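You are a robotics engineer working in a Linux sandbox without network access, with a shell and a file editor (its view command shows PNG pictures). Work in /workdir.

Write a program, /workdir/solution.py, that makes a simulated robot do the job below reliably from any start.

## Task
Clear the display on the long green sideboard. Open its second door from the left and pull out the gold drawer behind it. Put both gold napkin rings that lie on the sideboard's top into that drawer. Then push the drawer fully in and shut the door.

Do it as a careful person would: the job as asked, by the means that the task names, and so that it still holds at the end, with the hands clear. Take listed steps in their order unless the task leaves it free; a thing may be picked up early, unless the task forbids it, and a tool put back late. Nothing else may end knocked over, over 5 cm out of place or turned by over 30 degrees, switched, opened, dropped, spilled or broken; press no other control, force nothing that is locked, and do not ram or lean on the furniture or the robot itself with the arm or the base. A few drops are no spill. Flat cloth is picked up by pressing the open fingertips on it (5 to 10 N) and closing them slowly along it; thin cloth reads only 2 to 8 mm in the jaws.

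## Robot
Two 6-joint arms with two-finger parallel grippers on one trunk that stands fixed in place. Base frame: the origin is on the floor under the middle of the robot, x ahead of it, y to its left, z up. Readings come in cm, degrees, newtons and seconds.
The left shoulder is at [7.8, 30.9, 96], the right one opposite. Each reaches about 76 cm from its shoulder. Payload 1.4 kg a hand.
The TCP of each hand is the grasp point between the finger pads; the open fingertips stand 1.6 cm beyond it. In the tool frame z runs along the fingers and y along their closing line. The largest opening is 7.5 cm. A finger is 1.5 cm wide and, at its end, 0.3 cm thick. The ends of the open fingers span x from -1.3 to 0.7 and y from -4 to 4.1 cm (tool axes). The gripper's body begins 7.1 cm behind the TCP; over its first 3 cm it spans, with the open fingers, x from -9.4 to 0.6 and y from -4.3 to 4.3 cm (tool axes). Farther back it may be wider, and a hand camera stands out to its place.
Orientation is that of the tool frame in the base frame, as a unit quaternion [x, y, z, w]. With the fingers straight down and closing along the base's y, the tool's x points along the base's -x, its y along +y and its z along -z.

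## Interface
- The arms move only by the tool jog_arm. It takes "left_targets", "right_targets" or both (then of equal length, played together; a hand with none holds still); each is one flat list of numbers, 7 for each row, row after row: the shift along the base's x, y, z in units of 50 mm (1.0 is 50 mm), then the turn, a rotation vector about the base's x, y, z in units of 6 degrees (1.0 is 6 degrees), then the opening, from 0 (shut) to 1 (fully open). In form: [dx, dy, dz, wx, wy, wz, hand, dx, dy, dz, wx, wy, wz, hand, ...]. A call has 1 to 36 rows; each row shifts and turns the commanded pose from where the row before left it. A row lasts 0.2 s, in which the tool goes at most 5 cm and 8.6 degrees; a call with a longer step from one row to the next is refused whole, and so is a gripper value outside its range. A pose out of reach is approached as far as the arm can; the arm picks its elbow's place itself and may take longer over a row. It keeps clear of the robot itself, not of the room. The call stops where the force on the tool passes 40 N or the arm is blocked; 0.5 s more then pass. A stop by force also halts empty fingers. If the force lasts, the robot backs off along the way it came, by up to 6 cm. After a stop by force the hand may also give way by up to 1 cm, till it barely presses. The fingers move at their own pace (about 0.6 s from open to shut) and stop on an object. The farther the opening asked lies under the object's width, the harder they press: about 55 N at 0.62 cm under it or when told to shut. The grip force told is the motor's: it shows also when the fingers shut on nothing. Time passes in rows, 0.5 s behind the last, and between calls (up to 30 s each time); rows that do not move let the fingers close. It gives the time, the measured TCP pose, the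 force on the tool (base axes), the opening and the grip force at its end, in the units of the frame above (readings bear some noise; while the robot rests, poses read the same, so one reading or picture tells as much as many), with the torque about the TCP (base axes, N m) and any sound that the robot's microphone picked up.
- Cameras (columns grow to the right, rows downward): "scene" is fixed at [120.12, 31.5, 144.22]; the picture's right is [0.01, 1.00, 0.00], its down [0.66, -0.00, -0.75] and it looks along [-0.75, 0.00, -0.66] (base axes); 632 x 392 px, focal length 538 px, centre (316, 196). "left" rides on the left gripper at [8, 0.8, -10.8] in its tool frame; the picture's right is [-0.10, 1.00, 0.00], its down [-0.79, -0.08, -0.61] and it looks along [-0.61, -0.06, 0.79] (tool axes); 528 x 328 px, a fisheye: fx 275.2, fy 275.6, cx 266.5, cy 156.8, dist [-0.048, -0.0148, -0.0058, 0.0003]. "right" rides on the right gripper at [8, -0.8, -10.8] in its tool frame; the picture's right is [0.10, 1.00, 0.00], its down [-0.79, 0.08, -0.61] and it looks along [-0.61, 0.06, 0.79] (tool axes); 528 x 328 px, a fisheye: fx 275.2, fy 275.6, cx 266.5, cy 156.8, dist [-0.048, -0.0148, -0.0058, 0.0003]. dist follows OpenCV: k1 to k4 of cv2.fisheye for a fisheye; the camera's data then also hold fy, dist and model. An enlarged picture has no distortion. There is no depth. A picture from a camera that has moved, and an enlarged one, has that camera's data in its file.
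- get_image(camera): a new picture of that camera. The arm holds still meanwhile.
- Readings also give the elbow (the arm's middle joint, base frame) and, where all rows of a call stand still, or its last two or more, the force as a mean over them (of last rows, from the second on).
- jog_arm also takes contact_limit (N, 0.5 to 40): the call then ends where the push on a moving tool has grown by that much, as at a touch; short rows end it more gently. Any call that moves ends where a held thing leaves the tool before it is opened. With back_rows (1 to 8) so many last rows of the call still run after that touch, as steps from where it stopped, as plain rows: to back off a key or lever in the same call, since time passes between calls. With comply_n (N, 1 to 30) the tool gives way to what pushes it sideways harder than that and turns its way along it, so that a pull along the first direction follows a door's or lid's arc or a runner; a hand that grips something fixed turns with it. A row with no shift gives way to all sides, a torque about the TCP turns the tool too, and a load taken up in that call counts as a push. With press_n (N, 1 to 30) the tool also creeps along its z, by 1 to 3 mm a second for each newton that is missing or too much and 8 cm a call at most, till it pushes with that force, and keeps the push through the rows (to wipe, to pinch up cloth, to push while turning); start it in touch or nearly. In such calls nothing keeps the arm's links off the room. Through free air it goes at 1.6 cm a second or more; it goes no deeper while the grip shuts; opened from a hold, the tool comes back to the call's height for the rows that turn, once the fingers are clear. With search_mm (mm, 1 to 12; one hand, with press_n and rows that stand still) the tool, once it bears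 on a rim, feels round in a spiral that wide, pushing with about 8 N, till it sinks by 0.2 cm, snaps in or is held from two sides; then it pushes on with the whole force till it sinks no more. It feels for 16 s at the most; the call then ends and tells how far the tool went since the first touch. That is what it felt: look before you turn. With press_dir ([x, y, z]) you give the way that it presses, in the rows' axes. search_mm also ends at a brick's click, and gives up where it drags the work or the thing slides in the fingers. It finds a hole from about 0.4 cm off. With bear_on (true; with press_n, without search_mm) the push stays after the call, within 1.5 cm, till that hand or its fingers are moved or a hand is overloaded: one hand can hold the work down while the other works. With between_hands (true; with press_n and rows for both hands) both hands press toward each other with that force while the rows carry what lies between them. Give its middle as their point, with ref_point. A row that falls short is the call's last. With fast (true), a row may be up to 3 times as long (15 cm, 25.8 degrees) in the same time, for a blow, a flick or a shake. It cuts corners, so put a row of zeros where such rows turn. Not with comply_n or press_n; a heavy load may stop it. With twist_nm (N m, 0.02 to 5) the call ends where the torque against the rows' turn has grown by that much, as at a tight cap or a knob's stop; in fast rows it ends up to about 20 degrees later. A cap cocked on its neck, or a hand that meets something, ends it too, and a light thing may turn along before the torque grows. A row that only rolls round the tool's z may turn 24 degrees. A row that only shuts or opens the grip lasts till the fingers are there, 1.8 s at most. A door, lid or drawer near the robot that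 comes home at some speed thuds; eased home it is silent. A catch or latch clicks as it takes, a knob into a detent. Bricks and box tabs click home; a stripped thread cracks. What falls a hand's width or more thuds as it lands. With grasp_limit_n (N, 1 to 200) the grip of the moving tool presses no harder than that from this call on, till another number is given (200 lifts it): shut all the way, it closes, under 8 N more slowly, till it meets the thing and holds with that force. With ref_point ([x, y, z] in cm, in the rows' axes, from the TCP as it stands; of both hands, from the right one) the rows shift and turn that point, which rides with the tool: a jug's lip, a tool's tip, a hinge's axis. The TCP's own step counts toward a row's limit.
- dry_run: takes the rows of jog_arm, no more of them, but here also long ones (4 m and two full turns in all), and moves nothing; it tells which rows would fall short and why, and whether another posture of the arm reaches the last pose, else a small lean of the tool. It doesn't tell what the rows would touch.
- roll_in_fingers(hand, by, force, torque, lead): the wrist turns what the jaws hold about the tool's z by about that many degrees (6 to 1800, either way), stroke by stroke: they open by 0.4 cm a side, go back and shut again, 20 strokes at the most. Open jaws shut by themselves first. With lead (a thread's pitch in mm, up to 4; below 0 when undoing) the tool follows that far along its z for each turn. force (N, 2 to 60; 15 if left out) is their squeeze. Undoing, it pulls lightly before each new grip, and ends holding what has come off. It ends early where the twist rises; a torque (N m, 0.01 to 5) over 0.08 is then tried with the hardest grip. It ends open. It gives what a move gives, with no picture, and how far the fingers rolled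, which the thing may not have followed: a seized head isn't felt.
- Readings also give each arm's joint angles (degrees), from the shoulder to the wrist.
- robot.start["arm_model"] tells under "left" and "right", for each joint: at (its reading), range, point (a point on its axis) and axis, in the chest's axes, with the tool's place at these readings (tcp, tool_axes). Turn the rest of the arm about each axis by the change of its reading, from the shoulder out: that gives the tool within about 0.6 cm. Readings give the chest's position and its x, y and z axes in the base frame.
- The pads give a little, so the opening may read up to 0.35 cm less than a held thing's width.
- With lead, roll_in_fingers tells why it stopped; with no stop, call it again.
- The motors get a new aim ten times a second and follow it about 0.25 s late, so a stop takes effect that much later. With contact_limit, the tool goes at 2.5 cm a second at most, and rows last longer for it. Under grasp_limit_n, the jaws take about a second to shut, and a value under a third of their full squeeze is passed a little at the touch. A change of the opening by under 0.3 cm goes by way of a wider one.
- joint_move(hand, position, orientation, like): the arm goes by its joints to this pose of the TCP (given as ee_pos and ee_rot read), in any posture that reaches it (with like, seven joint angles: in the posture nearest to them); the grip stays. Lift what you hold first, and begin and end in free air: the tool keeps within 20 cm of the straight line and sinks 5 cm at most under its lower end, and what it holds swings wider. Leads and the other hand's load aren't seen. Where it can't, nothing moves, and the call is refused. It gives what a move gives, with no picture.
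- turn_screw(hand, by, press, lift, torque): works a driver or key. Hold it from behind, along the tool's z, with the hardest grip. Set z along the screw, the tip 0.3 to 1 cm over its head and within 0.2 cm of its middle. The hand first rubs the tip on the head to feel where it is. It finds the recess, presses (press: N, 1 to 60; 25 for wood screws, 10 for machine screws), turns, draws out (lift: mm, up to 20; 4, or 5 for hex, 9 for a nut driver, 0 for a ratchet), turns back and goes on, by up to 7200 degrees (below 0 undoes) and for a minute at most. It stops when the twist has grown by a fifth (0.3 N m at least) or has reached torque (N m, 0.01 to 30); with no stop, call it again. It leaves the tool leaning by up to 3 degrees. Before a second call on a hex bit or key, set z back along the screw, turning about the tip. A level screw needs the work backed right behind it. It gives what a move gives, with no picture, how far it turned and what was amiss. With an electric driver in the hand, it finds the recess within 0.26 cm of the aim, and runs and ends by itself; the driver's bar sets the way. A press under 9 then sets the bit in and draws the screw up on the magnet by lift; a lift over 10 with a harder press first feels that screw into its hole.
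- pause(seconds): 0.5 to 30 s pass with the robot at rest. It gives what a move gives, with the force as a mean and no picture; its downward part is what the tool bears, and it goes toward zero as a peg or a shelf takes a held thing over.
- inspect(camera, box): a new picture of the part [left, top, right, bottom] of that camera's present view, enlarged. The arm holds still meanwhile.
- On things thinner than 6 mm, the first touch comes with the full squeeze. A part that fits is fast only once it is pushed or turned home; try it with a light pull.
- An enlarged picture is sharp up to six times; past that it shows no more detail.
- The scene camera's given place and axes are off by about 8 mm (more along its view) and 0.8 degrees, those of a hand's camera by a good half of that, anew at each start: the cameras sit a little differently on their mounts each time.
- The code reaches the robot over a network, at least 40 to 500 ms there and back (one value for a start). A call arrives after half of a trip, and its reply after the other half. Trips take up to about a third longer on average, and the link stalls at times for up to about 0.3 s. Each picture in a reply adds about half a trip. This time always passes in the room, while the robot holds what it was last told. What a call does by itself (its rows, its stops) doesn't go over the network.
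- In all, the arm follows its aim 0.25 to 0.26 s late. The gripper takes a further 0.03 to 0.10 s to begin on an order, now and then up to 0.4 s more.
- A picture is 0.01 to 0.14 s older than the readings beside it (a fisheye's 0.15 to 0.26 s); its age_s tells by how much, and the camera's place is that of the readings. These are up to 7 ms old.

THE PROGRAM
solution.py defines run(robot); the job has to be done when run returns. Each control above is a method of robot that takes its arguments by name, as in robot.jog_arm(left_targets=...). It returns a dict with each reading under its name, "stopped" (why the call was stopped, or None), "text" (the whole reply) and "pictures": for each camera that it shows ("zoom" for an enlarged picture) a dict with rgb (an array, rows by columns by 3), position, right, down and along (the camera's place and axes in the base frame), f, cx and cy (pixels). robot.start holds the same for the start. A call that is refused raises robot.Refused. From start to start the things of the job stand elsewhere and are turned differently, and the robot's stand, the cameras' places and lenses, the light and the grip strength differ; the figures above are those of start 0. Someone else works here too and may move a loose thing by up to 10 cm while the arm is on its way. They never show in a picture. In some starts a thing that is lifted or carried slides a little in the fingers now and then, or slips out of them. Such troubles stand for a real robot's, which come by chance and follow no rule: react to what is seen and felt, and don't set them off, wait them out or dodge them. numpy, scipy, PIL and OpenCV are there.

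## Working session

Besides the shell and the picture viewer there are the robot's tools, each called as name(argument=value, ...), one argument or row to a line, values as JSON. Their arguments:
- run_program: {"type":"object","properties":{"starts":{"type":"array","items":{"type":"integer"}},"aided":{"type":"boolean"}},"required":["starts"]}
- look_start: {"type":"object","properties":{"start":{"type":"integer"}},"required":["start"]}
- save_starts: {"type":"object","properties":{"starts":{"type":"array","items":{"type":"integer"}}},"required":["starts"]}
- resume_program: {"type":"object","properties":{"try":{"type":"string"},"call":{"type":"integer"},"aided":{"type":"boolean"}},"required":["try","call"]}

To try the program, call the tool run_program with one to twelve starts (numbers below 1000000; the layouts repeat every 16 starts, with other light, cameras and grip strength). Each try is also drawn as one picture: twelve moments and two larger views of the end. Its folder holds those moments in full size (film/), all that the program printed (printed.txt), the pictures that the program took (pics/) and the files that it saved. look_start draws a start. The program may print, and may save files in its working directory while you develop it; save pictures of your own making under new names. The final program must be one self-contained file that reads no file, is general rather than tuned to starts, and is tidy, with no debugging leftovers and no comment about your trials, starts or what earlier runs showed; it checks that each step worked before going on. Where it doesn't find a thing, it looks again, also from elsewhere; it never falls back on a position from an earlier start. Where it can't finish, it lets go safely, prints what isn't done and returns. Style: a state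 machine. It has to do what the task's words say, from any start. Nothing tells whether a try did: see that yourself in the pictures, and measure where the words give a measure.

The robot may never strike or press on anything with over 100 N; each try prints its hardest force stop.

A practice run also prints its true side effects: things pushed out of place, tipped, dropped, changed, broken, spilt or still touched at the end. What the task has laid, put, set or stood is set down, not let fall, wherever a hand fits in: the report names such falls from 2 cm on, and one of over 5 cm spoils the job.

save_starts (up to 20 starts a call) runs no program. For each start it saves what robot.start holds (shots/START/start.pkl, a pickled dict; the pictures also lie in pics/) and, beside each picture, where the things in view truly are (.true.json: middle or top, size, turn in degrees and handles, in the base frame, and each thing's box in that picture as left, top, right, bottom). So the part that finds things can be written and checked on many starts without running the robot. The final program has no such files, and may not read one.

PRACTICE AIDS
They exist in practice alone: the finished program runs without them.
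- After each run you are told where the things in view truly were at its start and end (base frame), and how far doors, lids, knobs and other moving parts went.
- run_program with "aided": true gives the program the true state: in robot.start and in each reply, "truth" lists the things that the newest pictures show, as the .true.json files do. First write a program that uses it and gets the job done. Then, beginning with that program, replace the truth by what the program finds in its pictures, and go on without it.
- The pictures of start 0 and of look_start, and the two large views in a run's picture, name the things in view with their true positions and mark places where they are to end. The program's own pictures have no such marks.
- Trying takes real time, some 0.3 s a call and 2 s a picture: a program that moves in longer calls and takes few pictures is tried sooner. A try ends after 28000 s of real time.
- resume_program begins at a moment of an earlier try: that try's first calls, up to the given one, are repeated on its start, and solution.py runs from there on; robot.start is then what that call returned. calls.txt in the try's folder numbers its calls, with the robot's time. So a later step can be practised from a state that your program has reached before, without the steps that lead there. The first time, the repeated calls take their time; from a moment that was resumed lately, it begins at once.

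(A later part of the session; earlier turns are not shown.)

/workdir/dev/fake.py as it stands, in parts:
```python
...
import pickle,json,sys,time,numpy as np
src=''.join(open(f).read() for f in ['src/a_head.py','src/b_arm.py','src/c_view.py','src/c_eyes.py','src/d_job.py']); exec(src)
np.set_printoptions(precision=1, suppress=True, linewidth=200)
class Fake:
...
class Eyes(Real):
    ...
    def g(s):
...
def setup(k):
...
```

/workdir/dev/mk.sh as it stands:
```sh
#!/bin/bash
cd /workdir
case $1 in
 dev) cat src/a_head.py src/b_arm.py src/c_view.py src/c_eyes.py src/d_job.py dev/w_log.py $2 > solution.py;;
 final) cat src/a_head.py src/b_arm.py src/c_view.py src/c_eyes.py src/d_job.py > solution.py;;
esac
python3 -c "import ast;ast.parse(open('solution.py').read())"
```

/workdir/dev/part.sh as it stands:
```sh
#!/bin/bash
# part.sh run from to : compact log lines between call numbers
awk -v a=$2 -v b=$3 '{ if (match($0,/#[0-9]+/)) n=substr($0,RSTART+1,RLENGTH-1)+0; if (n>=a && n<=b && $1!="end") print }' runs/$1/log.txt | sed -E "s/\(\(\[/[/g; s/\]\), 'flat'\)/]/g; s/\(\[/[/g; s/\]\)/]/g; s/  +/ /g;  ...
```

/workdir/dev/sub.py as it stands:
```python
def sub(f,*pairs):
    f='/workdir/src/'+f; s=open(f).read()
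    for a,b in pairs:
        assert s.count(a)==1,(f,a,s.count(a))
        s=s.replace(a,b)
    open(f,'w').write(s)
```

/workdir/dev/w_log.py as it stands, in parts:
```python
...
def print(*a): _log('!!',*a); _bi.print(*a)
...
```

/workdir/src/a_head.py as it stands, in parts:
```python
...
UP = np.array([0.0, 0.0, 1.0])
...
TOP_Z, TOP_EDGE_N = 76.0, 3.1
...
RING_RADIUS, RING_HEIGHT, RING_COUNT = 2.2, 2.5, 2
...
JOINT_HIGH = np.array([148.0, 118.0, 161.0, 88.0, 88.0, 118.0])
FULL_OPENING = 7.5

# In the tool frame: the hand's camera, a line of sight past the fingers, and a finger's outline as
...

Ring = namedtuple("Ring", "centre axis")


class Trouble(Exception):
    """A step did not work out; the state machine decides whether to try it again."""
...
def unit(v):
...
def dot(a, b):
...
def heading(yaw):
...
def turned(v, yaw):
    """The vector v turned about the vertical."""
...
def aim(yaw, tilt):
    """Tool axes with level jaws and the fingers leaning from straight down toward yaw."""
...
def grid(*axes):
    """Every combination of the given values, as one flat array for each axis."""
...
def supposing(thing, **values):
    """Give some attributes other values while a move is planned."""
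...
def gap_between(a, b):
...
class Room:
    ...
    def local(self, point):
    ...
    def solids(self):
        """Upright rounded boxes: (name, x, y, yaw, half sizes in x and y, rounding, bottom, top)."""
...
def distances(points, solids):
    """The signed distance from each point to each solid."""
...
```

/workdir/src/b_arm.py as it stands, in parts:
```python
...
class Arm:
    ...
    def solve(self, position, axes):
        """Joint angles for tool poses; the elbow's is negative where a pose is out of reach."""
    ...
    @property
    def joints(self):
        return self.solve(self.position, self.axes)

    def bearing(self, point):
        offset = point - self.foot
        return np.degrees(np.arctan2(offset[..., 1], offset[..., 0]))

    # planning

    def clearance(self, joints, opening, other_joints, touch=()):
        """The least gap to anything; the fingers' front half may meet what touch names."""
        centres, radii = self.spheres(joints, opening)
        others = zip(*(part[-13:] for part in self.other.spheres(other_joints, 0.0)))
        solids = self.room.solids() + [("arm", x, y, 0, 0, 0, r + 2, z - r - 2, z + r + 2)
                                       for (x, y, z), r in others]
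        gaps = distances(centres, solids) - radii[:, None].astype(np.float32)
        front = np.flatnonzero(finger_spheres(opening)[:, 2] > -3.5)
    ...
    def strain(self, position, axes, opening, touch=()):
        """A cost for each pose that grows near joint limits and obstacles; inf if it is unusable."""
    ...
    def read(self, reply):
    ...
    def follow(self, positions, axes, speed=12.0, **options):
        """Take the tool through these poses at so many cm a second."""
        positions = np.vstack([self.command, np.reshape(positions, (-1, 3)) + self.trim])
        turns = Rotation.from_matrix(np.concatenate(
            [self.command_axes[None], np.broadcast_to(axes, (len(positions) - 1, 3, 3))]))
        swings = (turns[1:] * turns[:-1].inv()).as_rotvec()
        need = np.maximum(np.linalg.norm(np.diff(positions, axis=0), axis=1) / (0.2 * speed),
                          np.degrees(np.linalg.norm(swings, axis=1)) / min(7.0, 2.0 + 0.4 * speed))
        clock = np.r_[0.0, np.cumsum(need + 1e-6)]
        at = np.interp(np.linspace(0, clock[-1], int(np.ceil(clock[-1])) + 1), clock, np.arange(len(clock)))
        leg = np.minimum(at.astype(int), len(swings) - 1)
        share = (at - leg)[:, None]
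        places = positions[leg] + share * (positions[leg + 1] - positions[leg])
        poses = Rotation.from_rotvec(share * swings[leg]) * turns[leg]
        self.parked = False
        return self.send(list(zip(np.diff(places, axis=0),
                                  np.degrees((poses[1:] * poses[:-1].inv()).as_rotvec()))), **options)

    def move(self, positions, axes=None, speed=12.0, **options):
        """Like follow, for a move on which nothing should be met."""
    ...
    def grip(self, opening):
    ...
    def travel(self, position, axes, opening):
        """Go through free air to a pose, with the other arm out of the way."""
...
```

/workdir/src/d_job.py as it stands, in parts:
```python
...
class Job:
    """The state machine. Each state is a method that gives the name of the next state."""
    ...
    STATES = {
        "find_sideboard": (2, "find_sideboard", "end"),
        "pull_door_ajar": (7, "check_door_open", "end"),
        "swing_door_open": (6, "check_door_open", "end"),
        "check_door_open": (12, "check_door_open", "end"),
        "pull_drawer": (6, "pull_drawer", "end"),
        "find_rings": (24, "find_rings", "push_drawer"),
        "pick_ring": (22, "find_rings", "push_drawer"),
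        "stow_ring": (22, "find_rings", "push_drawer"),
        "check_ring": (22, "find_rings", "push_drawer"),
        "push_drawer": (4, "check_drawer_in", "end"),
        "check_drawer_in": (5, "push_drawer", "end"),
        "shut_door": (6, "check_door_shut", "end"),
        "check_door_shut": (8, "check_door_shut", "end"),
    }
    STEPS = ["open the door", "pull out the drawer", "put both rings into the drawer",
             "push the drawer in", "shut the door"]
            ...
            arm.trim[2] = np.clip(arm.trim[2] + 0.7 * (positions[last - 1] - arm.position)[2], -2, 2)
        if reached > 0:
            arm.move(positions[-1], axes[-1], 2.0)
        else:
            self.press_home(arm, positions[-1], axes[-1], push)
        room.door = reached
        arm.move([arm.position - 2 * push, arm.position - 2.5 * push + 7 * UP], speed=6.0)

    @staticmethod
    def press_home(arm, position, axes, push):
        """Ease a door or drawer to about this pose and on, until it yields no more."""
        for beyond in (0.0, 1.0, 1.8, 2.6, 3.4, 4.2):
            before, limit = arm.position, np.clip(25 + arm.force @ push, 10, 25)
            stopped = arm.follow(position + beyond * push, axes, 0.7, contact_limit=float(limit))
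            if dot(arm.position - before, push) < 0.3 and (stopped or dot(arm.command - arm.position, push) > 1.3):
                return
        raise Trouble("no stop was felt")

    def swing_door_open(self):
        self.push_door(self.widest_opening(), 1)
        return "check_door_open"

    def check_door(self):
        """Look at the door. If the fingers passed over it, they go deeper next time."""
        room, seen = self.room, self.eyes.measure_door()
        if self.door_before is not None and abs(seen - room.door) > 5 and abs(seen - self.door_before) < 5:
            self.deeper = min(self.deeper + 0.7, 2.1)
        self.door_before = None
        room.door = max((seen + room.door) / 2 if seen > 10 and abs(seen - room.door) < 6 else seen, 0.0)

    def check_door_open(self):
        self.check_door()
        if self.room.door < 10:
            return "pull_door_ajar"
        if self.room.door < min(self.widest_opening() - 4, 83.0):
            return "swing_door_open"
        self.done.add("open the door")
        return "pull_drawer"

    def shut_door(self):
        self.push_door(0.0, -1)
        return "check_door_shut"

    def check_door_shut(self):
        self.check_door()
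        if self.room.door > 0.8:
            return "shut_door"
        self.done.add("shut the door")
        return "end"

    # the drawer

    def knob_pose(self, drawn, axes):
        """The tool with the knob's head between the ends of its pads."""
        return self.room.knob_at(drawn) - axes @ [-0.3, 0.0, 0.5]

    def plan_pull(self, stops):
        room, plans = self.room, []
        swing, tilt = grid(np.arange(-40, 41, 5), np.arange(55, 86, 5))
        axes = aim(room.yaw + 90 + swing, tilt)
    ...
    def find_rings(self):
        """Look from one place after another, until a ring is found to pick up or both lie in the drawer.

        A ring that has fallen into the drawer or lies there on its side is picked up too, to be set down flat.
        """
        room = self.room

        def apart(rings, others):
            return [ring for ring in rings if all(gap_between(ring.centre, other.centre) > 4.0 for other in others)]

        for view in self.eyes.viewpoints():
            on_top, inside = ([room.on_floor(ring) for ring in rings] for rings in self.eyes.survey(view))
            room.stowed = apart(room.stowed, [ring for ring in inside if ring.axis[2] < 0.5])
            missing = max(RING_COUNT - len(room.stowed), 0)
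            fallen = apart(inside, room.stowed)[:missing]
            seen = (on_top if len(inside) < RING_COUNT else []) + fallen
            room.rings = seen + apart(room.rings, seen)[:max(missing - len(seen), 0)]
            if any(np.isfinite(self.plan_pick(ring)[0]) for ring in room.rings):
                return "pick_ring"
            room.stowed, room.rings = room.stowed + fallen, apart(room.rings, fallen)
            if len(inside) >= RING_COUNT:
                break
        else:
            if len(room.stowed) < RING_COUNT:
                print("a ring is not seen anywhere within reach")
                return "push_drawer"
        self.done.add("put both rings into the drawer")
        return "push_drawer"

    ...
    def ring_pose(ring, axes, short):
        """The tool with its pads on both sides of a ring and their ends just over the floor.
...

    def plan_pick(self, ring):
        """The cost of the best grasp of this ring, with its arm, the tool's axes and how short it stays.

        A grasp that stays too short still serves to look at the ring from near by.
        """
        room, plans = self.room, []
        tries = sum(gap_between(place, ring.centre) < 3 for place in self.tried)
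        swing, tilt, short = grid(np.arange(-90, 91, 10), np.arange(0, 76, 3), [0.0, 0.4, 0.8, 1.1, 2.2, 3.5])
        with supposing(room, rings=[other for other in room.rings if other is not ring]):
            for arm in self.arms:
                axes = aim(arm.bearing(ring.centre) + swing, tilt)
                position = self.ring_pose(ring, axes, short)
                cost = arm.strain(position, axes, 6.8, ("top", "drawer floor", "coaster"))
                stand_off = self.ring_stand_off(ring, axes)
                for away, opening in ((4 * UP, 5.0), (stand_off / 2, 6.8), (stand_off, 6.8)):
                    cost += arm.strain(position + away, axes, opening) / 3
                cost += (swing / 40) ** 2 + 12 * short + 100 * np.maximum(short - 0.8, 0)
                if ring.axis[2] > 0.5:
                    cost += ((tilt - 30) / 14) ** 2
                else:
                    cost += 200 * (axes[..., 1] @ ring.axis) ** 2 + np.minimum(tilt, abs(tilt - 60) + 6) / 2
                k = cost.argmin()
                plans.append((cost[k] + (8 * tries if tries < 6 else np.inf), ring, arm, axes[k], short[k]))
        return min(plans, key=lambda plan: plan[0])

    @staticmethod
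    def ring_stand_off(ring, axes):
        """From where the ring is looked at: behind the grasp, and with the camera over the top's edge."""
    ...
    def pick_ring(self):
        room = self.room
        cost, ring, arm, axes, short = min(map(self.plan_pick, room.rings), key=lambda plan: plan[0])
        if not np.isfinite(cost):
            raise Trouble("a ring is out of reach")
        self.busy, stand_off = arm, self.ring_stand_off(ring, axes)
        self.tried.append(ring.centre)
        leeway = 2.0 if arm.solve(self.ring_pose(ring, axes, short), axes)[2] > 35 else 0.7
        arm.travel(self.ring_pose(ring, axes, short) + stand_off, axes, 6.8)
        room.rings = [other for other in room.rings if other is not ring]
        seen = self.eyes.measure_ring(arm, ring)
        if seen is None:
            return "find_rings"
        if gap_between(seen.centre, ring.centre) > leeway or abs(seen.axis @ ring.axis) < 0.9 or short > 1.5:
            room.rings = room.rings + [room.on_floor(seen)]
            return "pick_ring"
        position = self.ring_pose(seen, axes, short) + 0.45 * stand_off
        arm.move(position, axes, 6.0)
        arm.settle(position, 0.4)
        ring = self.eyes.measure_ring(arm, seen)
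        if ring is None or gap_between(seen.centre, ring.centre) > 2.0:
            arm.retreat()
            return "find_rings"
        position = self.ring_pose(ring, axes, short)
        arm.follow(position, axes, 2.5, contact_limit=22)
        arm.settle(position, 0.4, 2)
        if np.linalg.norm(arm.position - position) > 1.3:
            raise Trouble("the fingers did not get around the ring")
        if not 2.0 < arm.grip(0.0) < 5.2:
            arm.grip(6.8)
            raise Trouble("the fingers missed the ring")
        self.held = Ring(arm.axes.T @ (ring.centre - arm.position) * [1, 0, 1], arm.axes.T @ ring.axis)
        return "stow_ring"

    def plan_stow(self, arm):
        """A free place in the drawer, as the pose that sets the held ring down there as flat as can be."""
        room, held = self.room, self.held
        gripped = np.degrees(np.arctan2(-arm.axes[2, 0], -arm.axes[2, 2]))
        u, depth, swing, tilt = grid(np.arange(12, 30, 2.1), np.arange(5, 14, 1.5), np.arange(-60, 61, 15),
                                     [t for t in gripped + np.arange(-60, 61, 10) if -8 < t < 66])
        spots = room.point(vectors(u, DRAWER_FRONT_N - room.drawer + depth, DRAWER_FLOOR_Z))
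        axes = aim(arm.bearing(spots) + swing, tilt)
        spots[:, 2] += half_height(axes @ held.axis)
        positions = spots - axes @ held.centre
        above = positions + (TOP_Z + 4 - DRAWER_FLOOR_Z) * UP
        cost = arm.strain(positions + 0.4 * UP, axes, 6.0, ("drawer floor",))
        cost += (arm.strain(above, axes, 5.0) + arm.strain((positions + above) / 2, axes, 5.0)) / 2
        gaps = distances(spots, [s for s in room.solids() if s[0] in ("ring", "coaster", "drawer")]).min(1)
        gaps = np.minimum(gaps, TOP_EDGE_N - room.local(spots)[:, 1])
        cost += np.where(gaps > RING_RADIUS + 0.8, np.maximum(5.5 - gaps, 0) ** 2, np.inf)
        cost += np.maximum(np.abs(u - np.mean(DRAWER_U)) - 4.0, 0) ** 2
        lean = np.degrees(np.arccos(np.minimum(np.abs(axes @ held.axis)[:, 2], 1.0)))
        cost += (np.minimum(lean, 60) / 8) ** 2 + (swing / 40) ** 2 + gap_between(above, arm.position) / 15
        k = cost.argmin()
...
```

run_program(
  starts=[3,24,43,39,34,32,7,42],
  aided=true,
)

```text
start 3: the program ran to its end; ended at 304 s after 140 calls; force stops 0; side effects: none; picture: runs/019_start3/film.png
truly, at the start (base frame, cm): second sideboard door middle [55.8, 3.1, 48.4], turned to 0.0 degrees (shut 0.0, open 100.0); napkin ring middle [60.4, 14.4, 77.2], turned -127.0 degrees; napkin ring middle [50.3, 17.2, 77.2], turned -36.0 degrees; left lamp price tag middle [43.7, 50.0, 111.6], turned to -0.0 degrees (shut -2.0, open 150.0); left marble lamp middle [39.6, 54.0, 114.3], turned -45.0 degrees; small marble obelisk middle [58.8, 36.1, 80.5], turned -45.0 degrees
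truly, at the end (base frame, cm): second sideboard door middle [55.8, 3.1, 48.4], turned to -0.0 degrees (shut 0.0, open 100.0); coaster drawer middle [71.2, 20.4, 64.8], slid to -0.0 (shut 0.0, open 28.0); napkin ring middle [66.9, 10.6, 65.2], turned -175.0 degrees; napkin ring middle [62.7, 15.0, 65.2], turned -56.0 degrees; left marble lamp middle [39.6, 54.0, 114.3], turned -45.0 degrees
truly, parts that move: second sideboard door turns from 0 (shut) to 100 (open) degrees: 0 at the start, 0 to 86.6 on the way, -0 at the end; left lamp price tag turns from -2 (shut) to 150 (open) degrees: -0 at the start, -0 to -0 on the way, -0 at the end; first sideboard door turns from 0 (shut) to 108 (open) degrees: 0 at the start, 0 to 0 on the way, 0 at the end; coaster drawer slides from 0 (shut) to 280 (open) mm: 0 at the start, 0 to 235.4 on the way, -0 at the end; napkin drawer slides from 0 (shut) to 280 (open) mm: 0 at the start, 0 to 0 on the way, 0 at the end
The job is done.

start 24: the program ran to its end; ended at 304 s after 131 calls; force stops 0; side effects: none; picture: runs/019_start24/film.png
truly, at the start (base frame, cm): second sideboard door middle [62.9, 24.3, 48.4], turned to 0.0 degrees (shut 0.0, open 100.0); napkin ring middle [62.3, 43.5, 77.2], turned -145.0 degrees; napkin ring middle [53.3, 52.5, 77.2], turned 69.0 degrees
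truly, at the end (base frame, cm): second sideboard door middle [62.9, 24.3, 48.4], turned to -0.0 degrees (shut 0.0, open 100.0); small marble obelisk middle [55.1, 60.9, 80.5], turned -45.0 degrees
truly, parts that move: second sideboard door turns from 0 (shut) to 100 (open) degrees: 0 at the start, 0 to 89 on the way, -0 at the end; first sideboard door turns from 0 (shut) to 108 (open) degrees: 0 at the start, 0 to 0 on the way, 0 at the end; coaster drawer slides from 0 (shut) to 280 (open) mm: 0 at the start, 0 to 221 on the way, -0 at the end; napkin drawer slides from 0 (shut) to 280 (open) mm: 0 at the start, 0 to 0 on the way, 0 at the end; left lamp price tag turns from -2 (shut) to 150 (open) degrees: -0 at the start, -0 to -0 on the way, -0 at the end; third sideboard door turns from 0 (shut) to 100 (open) degrees: 0 at the start, 0 to 0 on the way, 0 at the end
The job is done.

start 43: the program ran to its end; ended at 320 s after 142 calls; force stops 0; side effects: none; picture: runs/019_start43/film.png
truly, at the start (base frame, cm): second sideboard door middle [59.4, 27.8, 48.4], turned to 0.0 degrees (shut 0.0, open 100.0); napkin ring middle [72.3, 27.9, 77.2], turned 138.0 degrees; napkin ring middle [61.0, 41.9, 77.2], turned 31.0 degrees; small marble obelisk middle [62.1, 53.9, 80.5], turned -45.0 degrees
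truly, at the end (base frame, cm): second sideboard door middle [59.4, 27.8, 48.4], turned to -0.0 degrees (shut 0.0, open 100.0)
truly, parts that move: second sideboard door turns from 0 (shut) to 100 (open) degrees: 0 at the start, 0 to 89.8 on the way, -0 at the end; first sideboard door turns from 0 (shut) to 108 (open) degrees: 0 at the start, 0 to 0 on the way, 0 at the end; napkin drawer slides from 0 (shut) to 280 (open) mm: 0 at the start, 0 to 0 on the way, 0 at the end; coaster drawer slides from 0 (shut) to 280 (open) mm: 0 at the start, 0 to 228.9 on the way, -0 at the end; left lamp price tag turns from -2 (shut) to 150 (open) degrees: -0 at the start, -0 to -0 on the way, -0 at the end
The job is done.

start 39: the program ran to its end; ended at 302 s after 133 calls; force stops 0; side effects: none; picture: runs/019_start39/film.png
truly, at the start (base frame, cm): second sideboard door middle [62.9, 17.2, 48.4], turned to 0.0 degrees (shut 0.0, open 100.0); napkin ring middle [61.4, 24.6, 77.2], turned -140.0 degrees; napkin ring middle [57.5, 40.5, 77.2], turned 6.0 degrees; left lamp price tag middle [50.7, 64.1, 111.6], turned to -0.0 degrees (shut -2.0, open 150.0); left marble lamp middle [46.6, 68.2, 114.3], turned -45.0 degrees
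truly, at the end (base frame, cm): second sideboard door middle [62.9, 17.2, 48.4], turned to -0.0 degrees (shut 0.0, open 100.0); left marble lamp middle [46.6, 68.2, 114.3], turned -45.0 degrees; left lamp price tag middle [50.7, 64.1, 111.6], turned to -0.0 degrees (shut -2.0, open 150.0)
truly, parts that move: second sideboard door turns from 0 (shut) to 100 (open) degrees: 0 at the start, 0 to 90.7 on the way, -0 at the end; left lamp price tag turns from -2 (shut) to 150 (open) degrees: -0 at the start, -0 to -0 on the way, -0 at the end; first sideboard door turns from 0 (shut) to 108 (open) degrees: 0 at the start, 0 to 0 on the way, 0 at the end; coaster drawer slides from 0 (shut) to 280 (open) mm: 0 at the start, 0 to 217.5 on the way, -0 at the end; napkin drawer slides from 0 (shut) to 280 (open) mm: 0 at the start, 0 to 0 on the way, 0 at the end
The job is done.

start 34: the program ran to its end; ended at 330 s after 137 calls; force stops 0; side effects: none; picture: runs/019_start34/film.png
truly, at the start (base frame, cm): second sideboard door middle [55.8, 10.1, 48.4], turned to 0.0 degrees (shut 0.0, open 100.0); napkin ring middle [55.2, 29.1, 77.2], turned 59.0 degrees; napkin ring middle [37.4, 38.0, 77.2], turned -140.0 degrees; small marble obelisk middle [51.8, 42.9, 80.5], turned -45.0 degrees; left lamp price tag middle [43.7, 57.0, 111.6], turned to -0.0 degrees (shut -2.0, open 150.0); left marble lamp middle [39.6, 61.1, 114.3], turned -45.0 degrees
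truly, at the end (base frame, cm): second sideboard door middle [55.8, 10.1, 48.4], turned to -0.0 degrees (shut 0.0, open 100.0); coaster drawer middle [71.1, 27.4, 64.8], slid to 0.18 (shut 0.0, open 28.0); left marble lamp middle [39.6, 61.1, 114.3], turned -45.0 degrees; left lamp price tag middle [43.7, 57.0, 111.6], turned to -0.0 degrees (shut -2.0, open 150.0); small marble obelisk middle [51.8, 42.9, 80.5], turned -45.0 degrees; napkin drawer middle [37.3, 61.4, 64.8], slid to 0.0 (shut 0.0, open 28.0)
truly, parts that move: second sideboard door turns from 0 (shut) to 100 (open) degrees: 0 at the start, 0 to 85.4 on the way, -0 at the end; left lamp price tag turns from -2 (shut) to 150 (open) degrees: -0 at the start, -0 to -0 on the way, -0 at the end; first sideboard door turns from 0 (shut) to 108 (open) degrees: 0 at the start, 0 to 0 on the way, 0 at the end; coaster drawer slides from 0 (shut) to 280 (open) mm: 0 at the start, 0 to 225.6 on the way, 1.8 at the end; napkin drawer slides from 0 (shut) to 280 (open) mm: 0 at the start, 0 to 0 on the way, 0 at the end
The job is done.

start 32: the program ran to its end; ended at 292 s after 143 calls; force stops 0; side effects: none; picture: runs/019_start32/film.png
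truly, at the start (base frame, cm): second sideboard door middle [57.3, 61.7, 48.4], turned to 0.0 degrees (shut 0.0, open 100.0); napkin ring middle [34.4, 69.8, 77.2], turned -10.0 degrees; napkin ring middle [27.8, 76.1, 77.2], turned 69.0 degrees; left marble lamp middle [9.8, 86.2, 114.3], turned 0.0 degrees; small marble obelisk middle [19.3, 82.0, 80.5], turned 0.0 degrees
truly, at the end (base frame, cm): second sideboard door middle [57.3, 61.7, 48.4], turned to -0.0 degrees (shut 0.0, open 100.0)
truly, parts that move: second sideboard door turns from 0 (shut) to 100 (open) degrees: 0 at the start, 0 to 82.3 on the way, -0 at the end; first sideboard door turns from 0 (shut) to 108 (open) degrees: 0 at the start, 0 to 0 on the way, 0 at the end; coaster drawer slides from 0 (shut) to 280 (open) mm: 0 at the start, 0 to 195.2 on the way, -0 at the end; napkin drawer slides from 0 (shut) to 280 (open) mm: 0 at the start, 0 to 0 on the way, 0 at the end; left lamp price tag turns from -2 (shut) to 150 (open) degrees: -0 at the start, -0 to -0 on the way, -0 at the end
The job is done.

start 7: the program ran to its end; ended at 334 s after 131 calls; force stops 0; side effects: none; picture: runs/019_start7/film.png
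truly, at the start (base frame, cm): second sideboard door middle [62.9, 17.2, 48.4], turned to 0.0 degrees (shut 0.0, open 100.0); napkin ring middle [61.4, 24.6, 77.2], turned -140.0 degrees; napkin ring middle [57.5, 40.5, 77.2], turned 6.0 degrees; left marble lamp middle [46.6, 68.2, 114.3], turned -45.0 degrees
truly, at the end (base frame, cm): second sideboard door middle [62.9, 17.2, 48.4], turned to 0.0 degrees (shut 0.0, open 100.0); left marble lamp middle [46.6, 68.2, 114.3], turned -45.0 degrees
truly, parts that move: second sideboard door turns from 0 (shut) to 100 (open) degrees: 0 at the start, 0 to 91.1 on the way, 0 at the end; first sideboard door turns from 0 (shut) to 108 (open) degrees: 0 at the start, 0 to 0 on the way, 0 at the end; coaster drawer slides from 0 (shut) to 280 (open) mm: 0 at the start, 0 to 215 on the way, -0 at the end; left lamp price tag turns from -2 (shut) to 150 (open) degrees: -0 at the start, -0 to -0 on the way, -0 at the end; napkin drawer slides from 0 (shut) to 280 (open) mm: 0 at the start, 0 to 0 on the way, 0 at the end
The job is done.

start 42: the program ran to its end; ended at 339 s after 135 calls; force stops 1, the hardest at 40 N; side effects: none; picture: runs/019_start42/film.png
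truly, at the start (base frame, cm): second sideboard door middle [66.7, -2.3, 48.4], turned to 0.0 degrees (shut 0.0, open 100.0); napkin ring middle [73.6, 2.0, 77.2], turned 128.0 degrees; napkin ring middle [78.8, 27.2, 77.2], turned -45.0 degrees
truly, at the end (base frame, cm): second sideboard door middle [66.7, -2.3, 48.4], turned to -0.0 degrees (shut 0.0, open 100.0); coaster drawer middle [89.8, -0.9, 64.8], slid to -0.0 (shut 0.0, open 28.0); napkin ring middle [80.1, 1.0, 65.2], turned 150.0 degrees; napkin ring middle [80.7, -7.6, 65.2], turned -40.0 degrees
truly, parts that move: second sideboard door turns from 0 (shut) to 100 (open) degrees: 0 at the start, 0 to 89.3 on the way, -0 at the end; first sideboard door turns from 0 (shut) to 108 (open) degrees: 0 at the start, 0 to 0 on the way, 0 at the end; napkin drawer slides from 0 (shut) to 280 (open) mm: 0 at the start, 0 to 0 on the way, 0 at the end; coaster drawer slides from 0 (shut) to 280 (open) mm: 0 at the start, 0 to 218.4 on the way, -0 at the end; left lamp price tag turns from -2 (shut) to 150 (open) degrees: -0 at the start, -0 to -0 on the way, -0 at the end; third sideboard door turns from 0 (shut) to 100 (open) degrees: 0 at the start, 0 to 0 on the way, 0 at the end
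The job is done.
```

```bash
cd /workdir && cat > dev/chk.sh <<'E'
#!/bin/bash
# anomalies, state counts and last true ring heights
for r in "$@"; do echo "#### $r  $(grep '^== ' $r/log.txt | awk '{c[$2]++} END{for(k in c) if(c[k]>(k~/ring|check_door_open|pull_drawer/?(k=="find_rings"?3:2):1)) printf "%s:%d ",k,c[k]}') $(grep 'TRUE' $r/log.txt | tail -1 | sed -E 's/.*TRUE//; s/[()]//g; s/ +/ /g')"
grep -E "^!!|\['" $r/log.txt | grep -v "job is done" | sed -E "s/  +/ /g; s/\[ /[/g; s/ \]/]/g; s/stopped in row [0-9]+ \((left|right) hand\): //; s/the force on the tool //" | cut -c1-150; done
E
chmod +x dev/chk.sh; dev/chk.sh runs/019_*
```

```text
#### runs/019_start24  pick_ring:3   [[18.8, -6.1, 65.2], [27.6, -5.8, 65.2]]
 #121 274s l n=16 [11.4 -4.7 73.3] lag [0.2 0. 0.1] F [2. 2. 0.] w 0.0 t15 e77 ['heard: click']
#### runs/019_start3  pick_ring:3 pull_door_ajar:2   [[25.1, -6.7, 65.2], [19. , -6.8, 65.2]]
 #49 96s r n=4 [20.5 6. 66.5] lag [0. 0. 0.] F [1. -2. 2.] w 4.5 t81 e67 ['changed']
 #111 215s r n=6 [30.5 6.6 65.4] lag [-0.2 -0.8 -1.] F [-3. -11. 6.] w 0.0 t83 e52 ['heard: thud']
 #112 216s r n=6 [30.5 6.5 65.3] lag [0. 0. 0.] F [1. 1. -1.] w 0.0 t83 e51 ['changed']
 #128 271s r n=17 [6.4 -4.4 72.6] lag [0.3 -0.1 0.5] F [1. -5. 3.] w 0.0 t44 e92 ['heard: click']
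#### runs/019_start32  pick_ring:3 pull_door_ajar:2 find_rings:4   [[25.7, -5.9, 65.2], [18.8, -6. , 65.2]]
 #132 264s l n=8 [5.8 -4.4 73.3] lag [-0.1 -0.1 0.6] F [-4. -3. 2.] w 0.0 t16 e83 ['heard: click']
#### runs/019_start34    [[19.3, -7.2, 65.2], [24.7, -6. , 65.2]]
 #109 234s r n=8 [30.9 4.7 65.9] lag [0. 0. 0.] F [1. 3. -2.] w 0.0 t74 e44 ['changed']
 #129 303s r n=14 [6.1 -4.4 72.1] lag [0.2 -0.1 0.3] F [1. -4. 3.] w 0.0 t60 e83 ['heard: click']
 #131 311s r n=8 [5.4 -0.3 71.9] lag [0. 0. 0.] F [-2. 2. 1.] w 0.0 t64 e72 ['changed']
 #132 314s r n=11 [5.3 -0.4 71.] lag [0. 0. 0.] F [-0. 1. 0.] w 0.0 t63 e71 ['change']
#### runs/019_start39    [[27.3, -5.8, 65.2], [18.8, -5.7, 65.2]]
 #106 212s l n=8 [27.1 4.5 65.6] lag [1.5 -1.8 0.5] F [-7. -8. 6.] w 0.0 t85 e49 ['heard: thud']
 #123 274s r n=21 [6.1 -3.9 72.3] lag [0.3 0.1 0.5] F [2. -11. 4.] w 0.0 t60 e44 ['heard: click']
 #124 276s r n=41 [6.4 -3.5 72.1] lag [0. 0. 0.] F [-1. 7. -2.] w 0.0 t60 e43 ['changed']
 #127 288s r n=6 [10.3 -0.3 71.9] lag [0. 0. 0.] F [-2. 5. -1.] w 0.0 t63 e25 ['changed']
#### runs/019_start42  pick_ring:3   [[18.5, -5.6, 65.2], [27.1, -5. , 65.2]]
 #47 113s r n=4 [21.4 4.2 61.2] lag [0. 0. 0.] F [-5. 6. -9.] w 4.5 t77 e9 ['passed ']
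 #111 256s r n=6 [29.7 6.3 65.9] lag [0. 0. 0.] F [0. -3. 2.] w 0.0 t76 e43 ['changed']
 #125 305s r n=24 [17.1 -2.6 72.3] lag [-0. 0.4 0.5] F [1. -1. 3.] w 0.0 t71 e69 ['heard: click']
 #130 323s r n=6 [22.8 1.4 72.7] lag [0. 0. 0.] F [1. -3. 0.] w 0.0 t72 e67 ['changed']
#### runs/019_start43  shut_door:2 check_door_shut:2   [[24.4, -6.3, 65.2], [18.5, -7.5, 65.2]]
 #104 206s l n=6 [30.8 6.8 65.4] lag [1. -1.7 -0.5] F [-6. -8. 6.] w 0.0 t84 e59 ['heard: thud']
 #118 257s l n=16 [11. -4.8 73.] lag [-0.1 -0.1 0.1] F [-5. -4. 2.] w 0.0 t15 e90 ['heard: click']
#### runs/019_start7    [[27.8, -5.1, 65.2], [18.6, -5.5, 65.2]]
 #106 242s l n=8 [30.6 3.8 65.9] lag [0. 0. 0.] F [4. 1. -2.] w 0.0 t86 e30 ['changed ']
 #107 246s l n=23 [31. 3.8 65.8] lag [0. 0. 0.] F [2. -1. 0.] w 0.0 t85 e28 ['changed']
 #122 306s r n=24 [6.6 -4.2 72.2] lag [0.4 -0.3 0.2] F [1. -8. 3.] w 0.0 t60 e46 ['heard: click']
 #125 318s r n=8 [10.7 -0.7 72.1] lag [0. 0. 0.] F [0. 5. -2.] w 0.0 t66 e32 ['changed']
```

```bash
cd /workdir && dev/part.sh 019_start42 36 56 170; echo; dev/part.sh 019_start34 103 116 150; echo; dev/part.sh 019_start43 116 142 150 | grep -v "^ *#.*n=[0-9] "
```

```text
 #36 88s l n=18 [-13.5 -38.8 96.9] lag [0.2 0.2 -0.] F [1. 4. 1.] w 7.47 t3 e102 
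 #38 101s r n=52 [21.8 -2. 68.3] lag [0.5 0.3 0.5] F [-1. 1. 0.] w 4.5 t81 e66 
 -- measure_knob #40 [20.77 5.5 64.71] 
 #41 105s r n=5 [20.8 1.7 65.9] lag [-0.3 0.2 0.8] F [3. -5. 5.] w 4.5 t81 e45 
 #42 106s r n=1 [21. 1.5 64.9] lag [-0.3 0.1 0.5] F [3. -5. 5.] w 4.5 t80 e44 
 -- measure_knob #44 [20.67 5.89 64.74] 
 #45 110s r n=3 [20.6 4.5 65.2] lag [-0.5 0.4 1.2] F [1. -1. 3.] w 4.5 t81 e27 
 #46 111s r n=1 [20.7 4.2 64.7] lag [-0.5 0.5 1.1] F [-2. 4. 0.] w 4.5 t81 e27 
 #47 113s r n=4 [21.4 4.2 61.2] lag [0. 0. 0.] F [-5. 6. -9.] w 4.5 t77 e9 ['stopped in row 4 (right hand): the force on the tool passed ']
 #48 115s r n=3 [20.2 5.8 65.1] lag [-1.2 1.6 4.] F [-2. 2. -0.] w 1.71 t82 e10 
 #49 122s r n=31 [20.9 -17.2 66.4] lag [0.2 1.5 1.6] F [0. 6. -8.] w 1.61 t57 e93 
 #50 124s r n=3 [20.6 -17.6 66.3] lag [-0.1 1.1 1.5] F [-2. 4. -6.] w 4.5 t57 e94 
 #51 126s r n=4 [20.1 -19.4 70.3] lag [-0.5 1.1 2.1] F [-3. 4. -6.] w 4.5 t57 e100 
 -- measure_knob #53 [21.31 -15.96 65.79] 
 #54 130s r n=7 [19.9 -18.7 79.9] lag [-0.2 0.7 1.6] F [2. -1. -3.] w 4.5 t57 e100 
== pull_drawer #54
 #55 132s r n=6 [20.1 -11.9 83.6] lag [-0.6 1.5 3.2] F [4. -6. -0.] w 7.5 t23 e35 

 -- survey #103 [[], [[17.9, -6.9, 65.2], [23.8, -5.9, 65.2]]] T [[19.3, -7.2, 65.2], [24.7, -6., 65.2]]
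== push_drawer #103
 #104 210s l n=12 [-14.1 -3.6 96.9] lag [-0. -0. -0.1] F [0. 2. 3.] w 7.51 t3 e102 
 #105 218s r n=34 [31.1 -24.4 70.1] lag [0.4 0.2 0.3] F [2. 0. 3.] w 0.0 t55 e128 
 #106 220s r n=5 [30.8 -21.5 67.2] lag [0.2 0. 0.4] F [-0. -2. 3.] w 0.0 t55 e119 
 #107 227s r n=33 [30.8 0.5 66.3] lag [0.1 -0.5 -0.1] F [-1. -8. 5.] w 0.0 t64 e60 
 #108 233s r n=27 [30.9 4.5 65.9] lag [0.2 -0.3 -0.4] F [-1. -9. 6.] w 0.0 t73 e45 
 #109 234s r n=8 [30.9 4.7 65.9] lag [0. 0. 0.] F [1. 3. -2.] w 0.0 t74 e44 ['stopped in row 4 (right hand): the force on the tool changed']
 #110 236s r n=6 [30.6 -1.8 64.8] lag [-0.3 -0.4 -1.1] F [1. 5. -6.] w 0.0 t72 e69 
== check_drawer_in #110
 #112 246s r n=43 [37. -64.6 97.] lag [0.1 -0.1 0.] F [3. -0. 2.] w 0.0 t2 e101 
 #113 253s l n=28 [23.7 -4.7 67.5] lag [0. 0. 0.] F [-7. -0. 4.] w 4.51 t70 e7 ["left hand out of reach, approached as far as the arm can: row 27 (row
 #114 255s l n=6 [22.4 0.6 66.] lag [-0.6 0.1 -1.] F [10. -3. -8.] w 4.51 t80 e34 
 #115 256s l n=1 [22.5 0.6 66.6] lag [-0.9 0.2 -1.4] F [-0. -0. -2.] w 4.51 t80 e32 
 #116 257s l n=1 [23.3 0.6 67.8] lag [-0.5 0.2 -0.6] F [-9. 2. 3.] w 4.51 t80 e30 

 #116 249s l n=17 [15.6 -25.3 72.7] lag [-0. -0.1 -0.5] F [-1. -1. -0.] w 0.0 t4 e96 
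 #117 253s l n=16 [9. -14.7 72.8] lag [0.1 -0.2 -0.2] F [2. 1. -1.] w 0.0 t5 e102 
 #118 257s l n=16 [11. -4.8 73.] lag [-0.1 -0.1 0.1] F [-5. -4. 2.] w 0.0 t15 e90 ['heard: click']
 #120 268s l n=47 [16.8 -1.7 72.6] lag [0.1 -0.2 0.] F [-1. -1. 0.] w 0.0 t25 e84 
 #126 280s l n=10 [16.7 -2.5 78.6] lag [-0.2 -0.5 -1.2] F [-1. -0. -2.] w 0.0 t24 e83 
== check_door_shut #126
 #127 285s l n=17 [-0.1 -0.1 90.6] lag [0.4 -0.5 -0.1] F [-4. -10. -2.] w 7.49 t0 e64 
 -- door_angle #129 1.17 [-0.0, -0.0]
== shut_door #129
 #130 292s l n=22 [11.5 -5.6 77.7] lag [0.1 -0.6 -0.7] F [2. -0. -1.] w 0.0 t44 e122 
 #132 297s l n=13 [11.3 -5. 72.9] lag [0.1 -0.5 -0.2] F [-0. -3. 3.] w 0.0 t44 e121 
 #134 302s l n=17 [11.1 -0.5 72.5] lag [0.4 -0.4 0.] F [-1. -2. 3.] w 0.0 t45 e114 
== check_door_shut #138
 #139 317s l n=26 [-0.7 -3.1 89.5] lag [0.1 -0.6 -0.8] F [-1. -1. -3.] w 7.49 t9 e87 
 -- door_angle #141 0.00 [-0.0, -0.0]
!! The job is done.
```

```bash
cd /workdir && cat > /tmp/e.py <<'E'
exec(open('/workdir/dev/sub.py').read())
sub('b_arm.py',('''    # planning
''','''    def within_reach(self, positions, axes):
        """The positions, drawn toward the shoulder where they would stretch the elbow nearly straight."""
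        for _ in range(40):
            stretched = self.solve(positions, axes)[:, 2:3] < 14
            if not stretched.any():
                break
            positions = positions - 0.1 * stretched * unit(positions - self.foot)
        return positions

    # planning
'''),('''        poses = Rotation.from_rotvec(share * swings[leg]) * turns[leg]
''','''        poses = Rotation.from_rotvec(share * swings[leg]) * turns[leg]
        places[1:] = self.within_reach(places, poses.as_matrix())[1:]
'''))
sub('d_job.py',('''        for beyond in (0.0, 1.0, 1.8, 2.6, 3.4, 4.2):
            before, limit = arm.position, np.clip(25 + arm.force @ push, 10, 25)
            stopped = arm.follow(position + beyond * push, axes, 0.7, contact_limit=float(limit))
            if dot(arm.position - before, push) < 0.3 and (stopped or dot(arm.command - arm.position, push) > 1.3):
                return
        raise Trouble("no stop was felt")
''','''        halts = 0
        for beyond in (0.0, 1.0, 1.8, 2.6, 3.4, 4.2):
            before, limit = arm.position, np.clip(25 + arm.force @ push, 10, 25)
            stopped = arm.follow(position + beyond * push, axes, 0.7, contact_limit=float(limit))
            if dot(arm.position - before, push) < 0.3:
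                halts += bool(stopped)
                if halts == 2 or dot(arm.command - arm.position, push) > 1.3:
                    return
        if not halts:
            raise Trouble("no stop was felt")
'''),
('''        "stow_ring": (22,''','''        "draw_ring_near": (22, "find_rings", "push_drawer"),
        "stow_ring": (22,'''),
('''    def plan_pick(self, ring):
        """The cost of the best grasp of this ring, with its arm, the tool's axes and how short it stays.

        A grasp that stays too short still serves to look at the ring from near by.
        """
        room, plans = self.room, []
        tries = sum(gap_between(place, ring.centre) < 3 for place in self.tried)
        swing, tilt, short = grid(np.arange(-90, 91, 10), np.arange(0, 76, 3), [0.0, 0.4, 0.8, 1.1, 2.2, 3.5])
        with supposing(room, rings=[other for other in room.rings if other is not ring]):
            for arm in self.arms:
                axes = aim(arm.bearing(ring.centre) + swing, tilt)
                position = self.ring_pose(ring, axes, short)
                cost = arm.strain(position, axes, 6.8, ("top", "drawer floor", "coaster"))
                stand_off = self.ring_stand_off(ring, axes)
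                for away, opening in ((4 * UP, 5.0), (stand_off / 2, 6.8), (stand_off, 6.8)):
                    cost += arm.strain(position + away, axes, opening) / 3
                cost += (swing / 40) ** 2 + 12 * short + 100 * np.maximum(short - 0.8, 0)
                if ring.axis[2] > 0.5:
                    cost += ((tilt - 30) / 14) ** 2
                else:
                    cost += 200 * (axes[..., 1] @ ring.axis) ** 2 + np.minimum(tilt, abs(tilt - 60) + 6) / 2
                k = cost.argmin()
                plans.append((cost[k] + (8 * tries if tries < 6 else np.inf), ring, arm, axes[k], short[k]))
        return min(plans, key=lambda plan: plan[0])
''','''    @staticmethod
    def wall_pose(ring, axes):
        """The tool on its side, with the lower fingertip on the top just before the ring's near wall."""
        tip = ring.centre - (RING_RADIUS + 0.2) * unit(axes[..., 2] * [1, 1, 0]) - (RING_HEIGHT / 2 - 0.3) * UP
        return tip + WALL_OPENING / 2 * axes[..., 1] * np.sign(axes[..., 2, 1:2]) - axes @ [-0.3, 0.0, 1.6]

    def grasp_pose(self, ring, grasp):
        return self.wall_pose(ring, grasp.axes) if grasp.by_wall else self.ring_pose(ring, grasp.axes, grasp.short)

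    def grasps(self, arm, ring):
        """This arm's grasps round the ring, and by its wall, which reaches farther.

        A grasp that stays too short still serves to look at the ring from near by.
        """
        swing, tilt, short = grid(np.arange(-90, 91, 10), np.arange(0, 76, 3), [0.0, 0.4, 0.8, 1.1, 2.2, 3.5])
        axes = aim(arm.bearing(ring.centre) + swing, tilt)
        cost = (swing / 40) ** 2 + 12 * short + 100 * np.maximum(short - 0.8, 0)
        if ring.axis[2] > 0.5:
            cost += ((tilt - 30) / 14) ** 2
        else:
            cost += 200 * (axes[..., 1] @ ring.axis) ** 2 + np.minimum(tilt, abs(tilt - 60) + 6) / 2
        yield Grasp(cost, ring, arm, axes, short, False)
        if ring.axis[2] > 0.5 and ring.centre[2] > TOP_Z:
            swing, tilt, roll = grid(np.arange(-20, 21, 4), np.arange(44, 63, 2), [-90, 90])
            axes = aim(arm.bearing(ring.centre) + swing, tilt) @ Rotation.from_rotvec(
                np.radians(roll)[:, None] * UP).as_matrix()
            yield Grasp(30 + tilt / 2, ring, arm, axes, 0 * tilt, True)

    def plan_pick(self, ring):
        """The best grasp of this ring; its cost is inf if there is none, or after too many tries."""
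        room, plans = self.room, []
        tries = sum(gap_between(place, ring.centre) < 3 for place in self.tried)
        with supposing(room, rings=[other for other in room.rings if other is not ring]):
            for grasp in (grasp for arm in self.arms for grasp in self.grasps(arm, ring)):
                arm, axes, opening = grasp.arm, grasp.axes, WALL_OPENING if grasp.by_wall else RING_OPENING
                position, stand_off = self.grasp_pose(ring, grasp), self.ring_stand_off(ring, axes)
                cost = grasp.cost + arm.strain(position, axes, opening, ("top", "drawer floor", "coaster"))
                for away in (4 * UP - unit(axes[..., 2] * [1, 1, 0] + 1e-9) / 2, stand_off / 2, stand_off):
                    cost += arm.strain(position + away, axes, opening) / 3
                k = cost.argmin()
                plans.append(grasp._replace(cost=cost[k] + (8 * tries if tries < 6 else np.inf),
                                            axes=axes[k], short=grasp.short[k]))
        return min(plans, key=lambda plan: plan.cost)
'''),
('''        cost, ring, arm, axes, short = min(map(self.plan_pick, room.rings), key=lambda plan: plan[0])
        if not np.isfinite(cost):
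            raise Trouble("a ring is out of reach")
        self.busy, stand_off = arm, self.ring_stand_off(ring, axes)
        self.tried.append(ring.centre)
        leeway = 2.0 if arm.solve(self.ring_pose(ring, axes, short), axes)[2] > 35 else 0.7
        arm.travel(self.ring_pose(ring, axes, short) + stand_off, axes, 6.8)
''','''        grasp = min(map(self.plan_pick, room.rings), key=lambda plan: plan.cost)
        cost, ring, arm, axes, short, by_wall = grasp
        if not np.isfinite(cost):
            raise Trouble("a ring is out of reach")
        self.busy, stand_off = arm, self.ring_stand_off(ring, axes)
        self.tried.append(ring.centre)
        leeway = 2.0 if arm.solve(self.grasp_pose(ring, grasp), axes)[2] > 35 and not by_wall else 0.7
        arm.travel(self.grasp_pose(ring, grasp) + stand_off, axes, WALL_OPENING if by_wall else RING_OPENING)
'''),
('''        position = self.ring_pose(seen, axes, short) + 0.45 * stand_off
''','''        position = self.grasp_pose(seen, grasp) + 0.45 * stand_off
'''),
('''        position = self.ring_pose(ring, axes, short)
        arm.follow(position, axes, 2.5''','''        position = self.grasp_pose(ring, grasp)
        arm.follow(position, axes, 2.5'''),
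('''        if not 2.0 < arm.grip(0.0) < 5.2:
            arm.grip(6.8)
''','''        if by_wall:
            return "draw_ring_near"
        if not 2.0 < arm.grip(0.0) < 5.2:
            arm.grip(RING_OPENING)
'''),
('''    def plan_stow(self, arm):''','''    def draw_ring_near(self):
        """Pinch the ring's wall, with the lower finger kept in its place, and draw it to a free spot near by."""
        room, arm = self.room, self.busy
        axes, outward = arm.command_axes, heading(arm.bearing(arm.position))
        half = WALL_OPENING / 2 * axes[:, 1] * np.sign(axes[2, 1])
        turn, length = grid(np.arange(-50, 51, 10), [4.0, 6.0, 8.0])
        ways = -length[:, None] * turned(outward, turn)
        spots = np.r_[arm.position[:2], TOP_Z + 1] + 2.7 * outward + ways
        gaps = distances(spots, [s for s in room.solids() if s[0] in ("ring", "ornament", "vase", "bowl")]).min(1)
        cost = arm.strain(arm.position + ways + UP, np.broadcast_to(axes, (len(ways), 3, 3)), WALL_OPENING, ("top",))
        cost += ways @ outward + np.maximum(6.0 - gaps, 0) ** 2
        cost[room.local(spots)[:, 1] < TOP_EDGE_N + 5] = np.inf
        if not np.isfinite(cost.min()):
            raise Trouble("there is no free spot to draw the ring to")
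        start, way = arm.position, ways[cost.argmin()]
        arm.opening, arm.trim = 0.0, np.zeros(3)
        arm.follow(start - half, axes, 2.5)
        arm.grip(0.0)
        arm.move([start - half + 0.3 * way + 0.8 * UP, start - half + way + 0.8 * UP], axes, 3.0)
        arm.follow(start - half + way, axes, 2.0, contact_limit=15)
        arm.opening = WALL_OPENING
        arm.move(start + way, axes, 2.5)
        arm.move(start + way + 2 * UP - 6 * axes[:, 2], axes, 5.0)
        return "find_rings"

    def plan_stow(self, arm):'''),
('''np.isfinite(self.plan_pick(ring)[0])''','''np.isfinite(self.plan_pick(ring).cost)'''))
sub('a_head.py',('''FULL_OPENING = 7.5
''','''FULL_OPENING, RING_OPENING, WALL_OPENING = 7.5, 6.8, 3.2
'''),('''Ring = namedtuple("Ring", "centre axis")
''','''Ring = namedtuple("Ring", "centre axis")
Grasp = namedtuple("Grasp", "cost ring arm axes short by_wall")
'''))
E
python3 /tmp/e.py; cat > dev/t_env.py <<'E'
import sys; sys.argv=['x']; __name__='x'
exec(open('dev/fake.py').read())
for k in (11,10):
    st=setup(k); J=Job(Fake(st)); R=J.room; R.origin=ORG*[1,1,0]; R.yaw=YAW; R.door=88; R.drawer=22; R.ornaments=ORN
    c0=RINGS[0].centre if k==11 else RINGS[1].centre; arm=J.arms[0]; b=arm.bearing(c0)+(0 if k==10 else 1)
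    for r in np.arange(69,79,1.):
        c=arm.foot+r*heading(b); c[2]=77.25; t=time.time(); g=J.plan_pick(Ring(c,UP))
        print(k,r,R.local(c)[:2],'%.0f'%g.cost,'wall' if g.by_wall else g.short,'tilt %.0f elbow %.0f'%(np.degrees(np.arccos(-g.axes[2,2])),g.arm.solve(J.grasp_pose(g.ring,g),g.axes)[2]),'%.1fs'%(time.time()-t))
E
python3 dev/t_env.py
```

```text
11 69.0 [32.3 14.2] 9 0.0 tilt 60 elbow 25 0.2s
11 70.0 [33.  14.9] 15 0.0 tilt 63 elbow 21 0.2s
11 71.0 [33.7 15.6] 25 0.8 tilt 63 elbow 18 0.2s
11 72.0 [34.4 16.3] 56 wall tilt 50 elbow 32 0.2s
11 73.0 [35.2 17. ] 59 wall tilt 52 elbow 28 0.2s
11 74.0 [35.9 17.7] 62 wall tilt 56 elbow 29 0.1s
11 75.0 [36.6 18.4] inf 0.0 tilt 0 elbow -204 0.1s
11 76.0 [37.3 19.1] inf 0.0 tilt 0 elbow -215 0.1s
11 77.0 [38.  19.8] inf 0.0 tilt 0 elbow -226 0.1s
11 78.0 [38.7 20.5] inf 0.0 tilt 0 elbow -238 0.1s
10 69.0 [-7.6 10.6] 3 0.0 tilt 54 elbow 31 0.2s
10 70.0 [-7.6 11.6] 4 0.0 tilt 57 elbow 28 0.2s
10 71.0 [-7.6 12.6] 7 0.0 tilt 57 elbow 20 0.2s
10 72.0 [-7.5 13.6] 12 0.0 tilt 60 elbow 13 0.2s
10 73.0 [-7.5 14.6] 21 0.4 tilt 63 elbow 16 0.2s
10 74.0 [-7.5 15.6] 56 wall tilt 50 elbow 23 0.1s
10 75.0 [-7.4 16.6] 59 wall tilt 54 elbow 24 0.1s
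10 76.0 [-7.4 17.6] 61 wall tilt 56 elbow 19 0.1s
10 77.0 [-7.3 18.6] 65 wall tilt 60 elbow 17 0.1s
10 78.0 [-7.3 19.6] inf 0.0 tilt 0 elbow -238 0.1s
```

```bash
cd /workdir && python3 dev/fake.py 10 11 5; dev/mk.sh dev
```

```text
start 10 The job is done.
start 11 The job is done.
start 5 The job is done.
```

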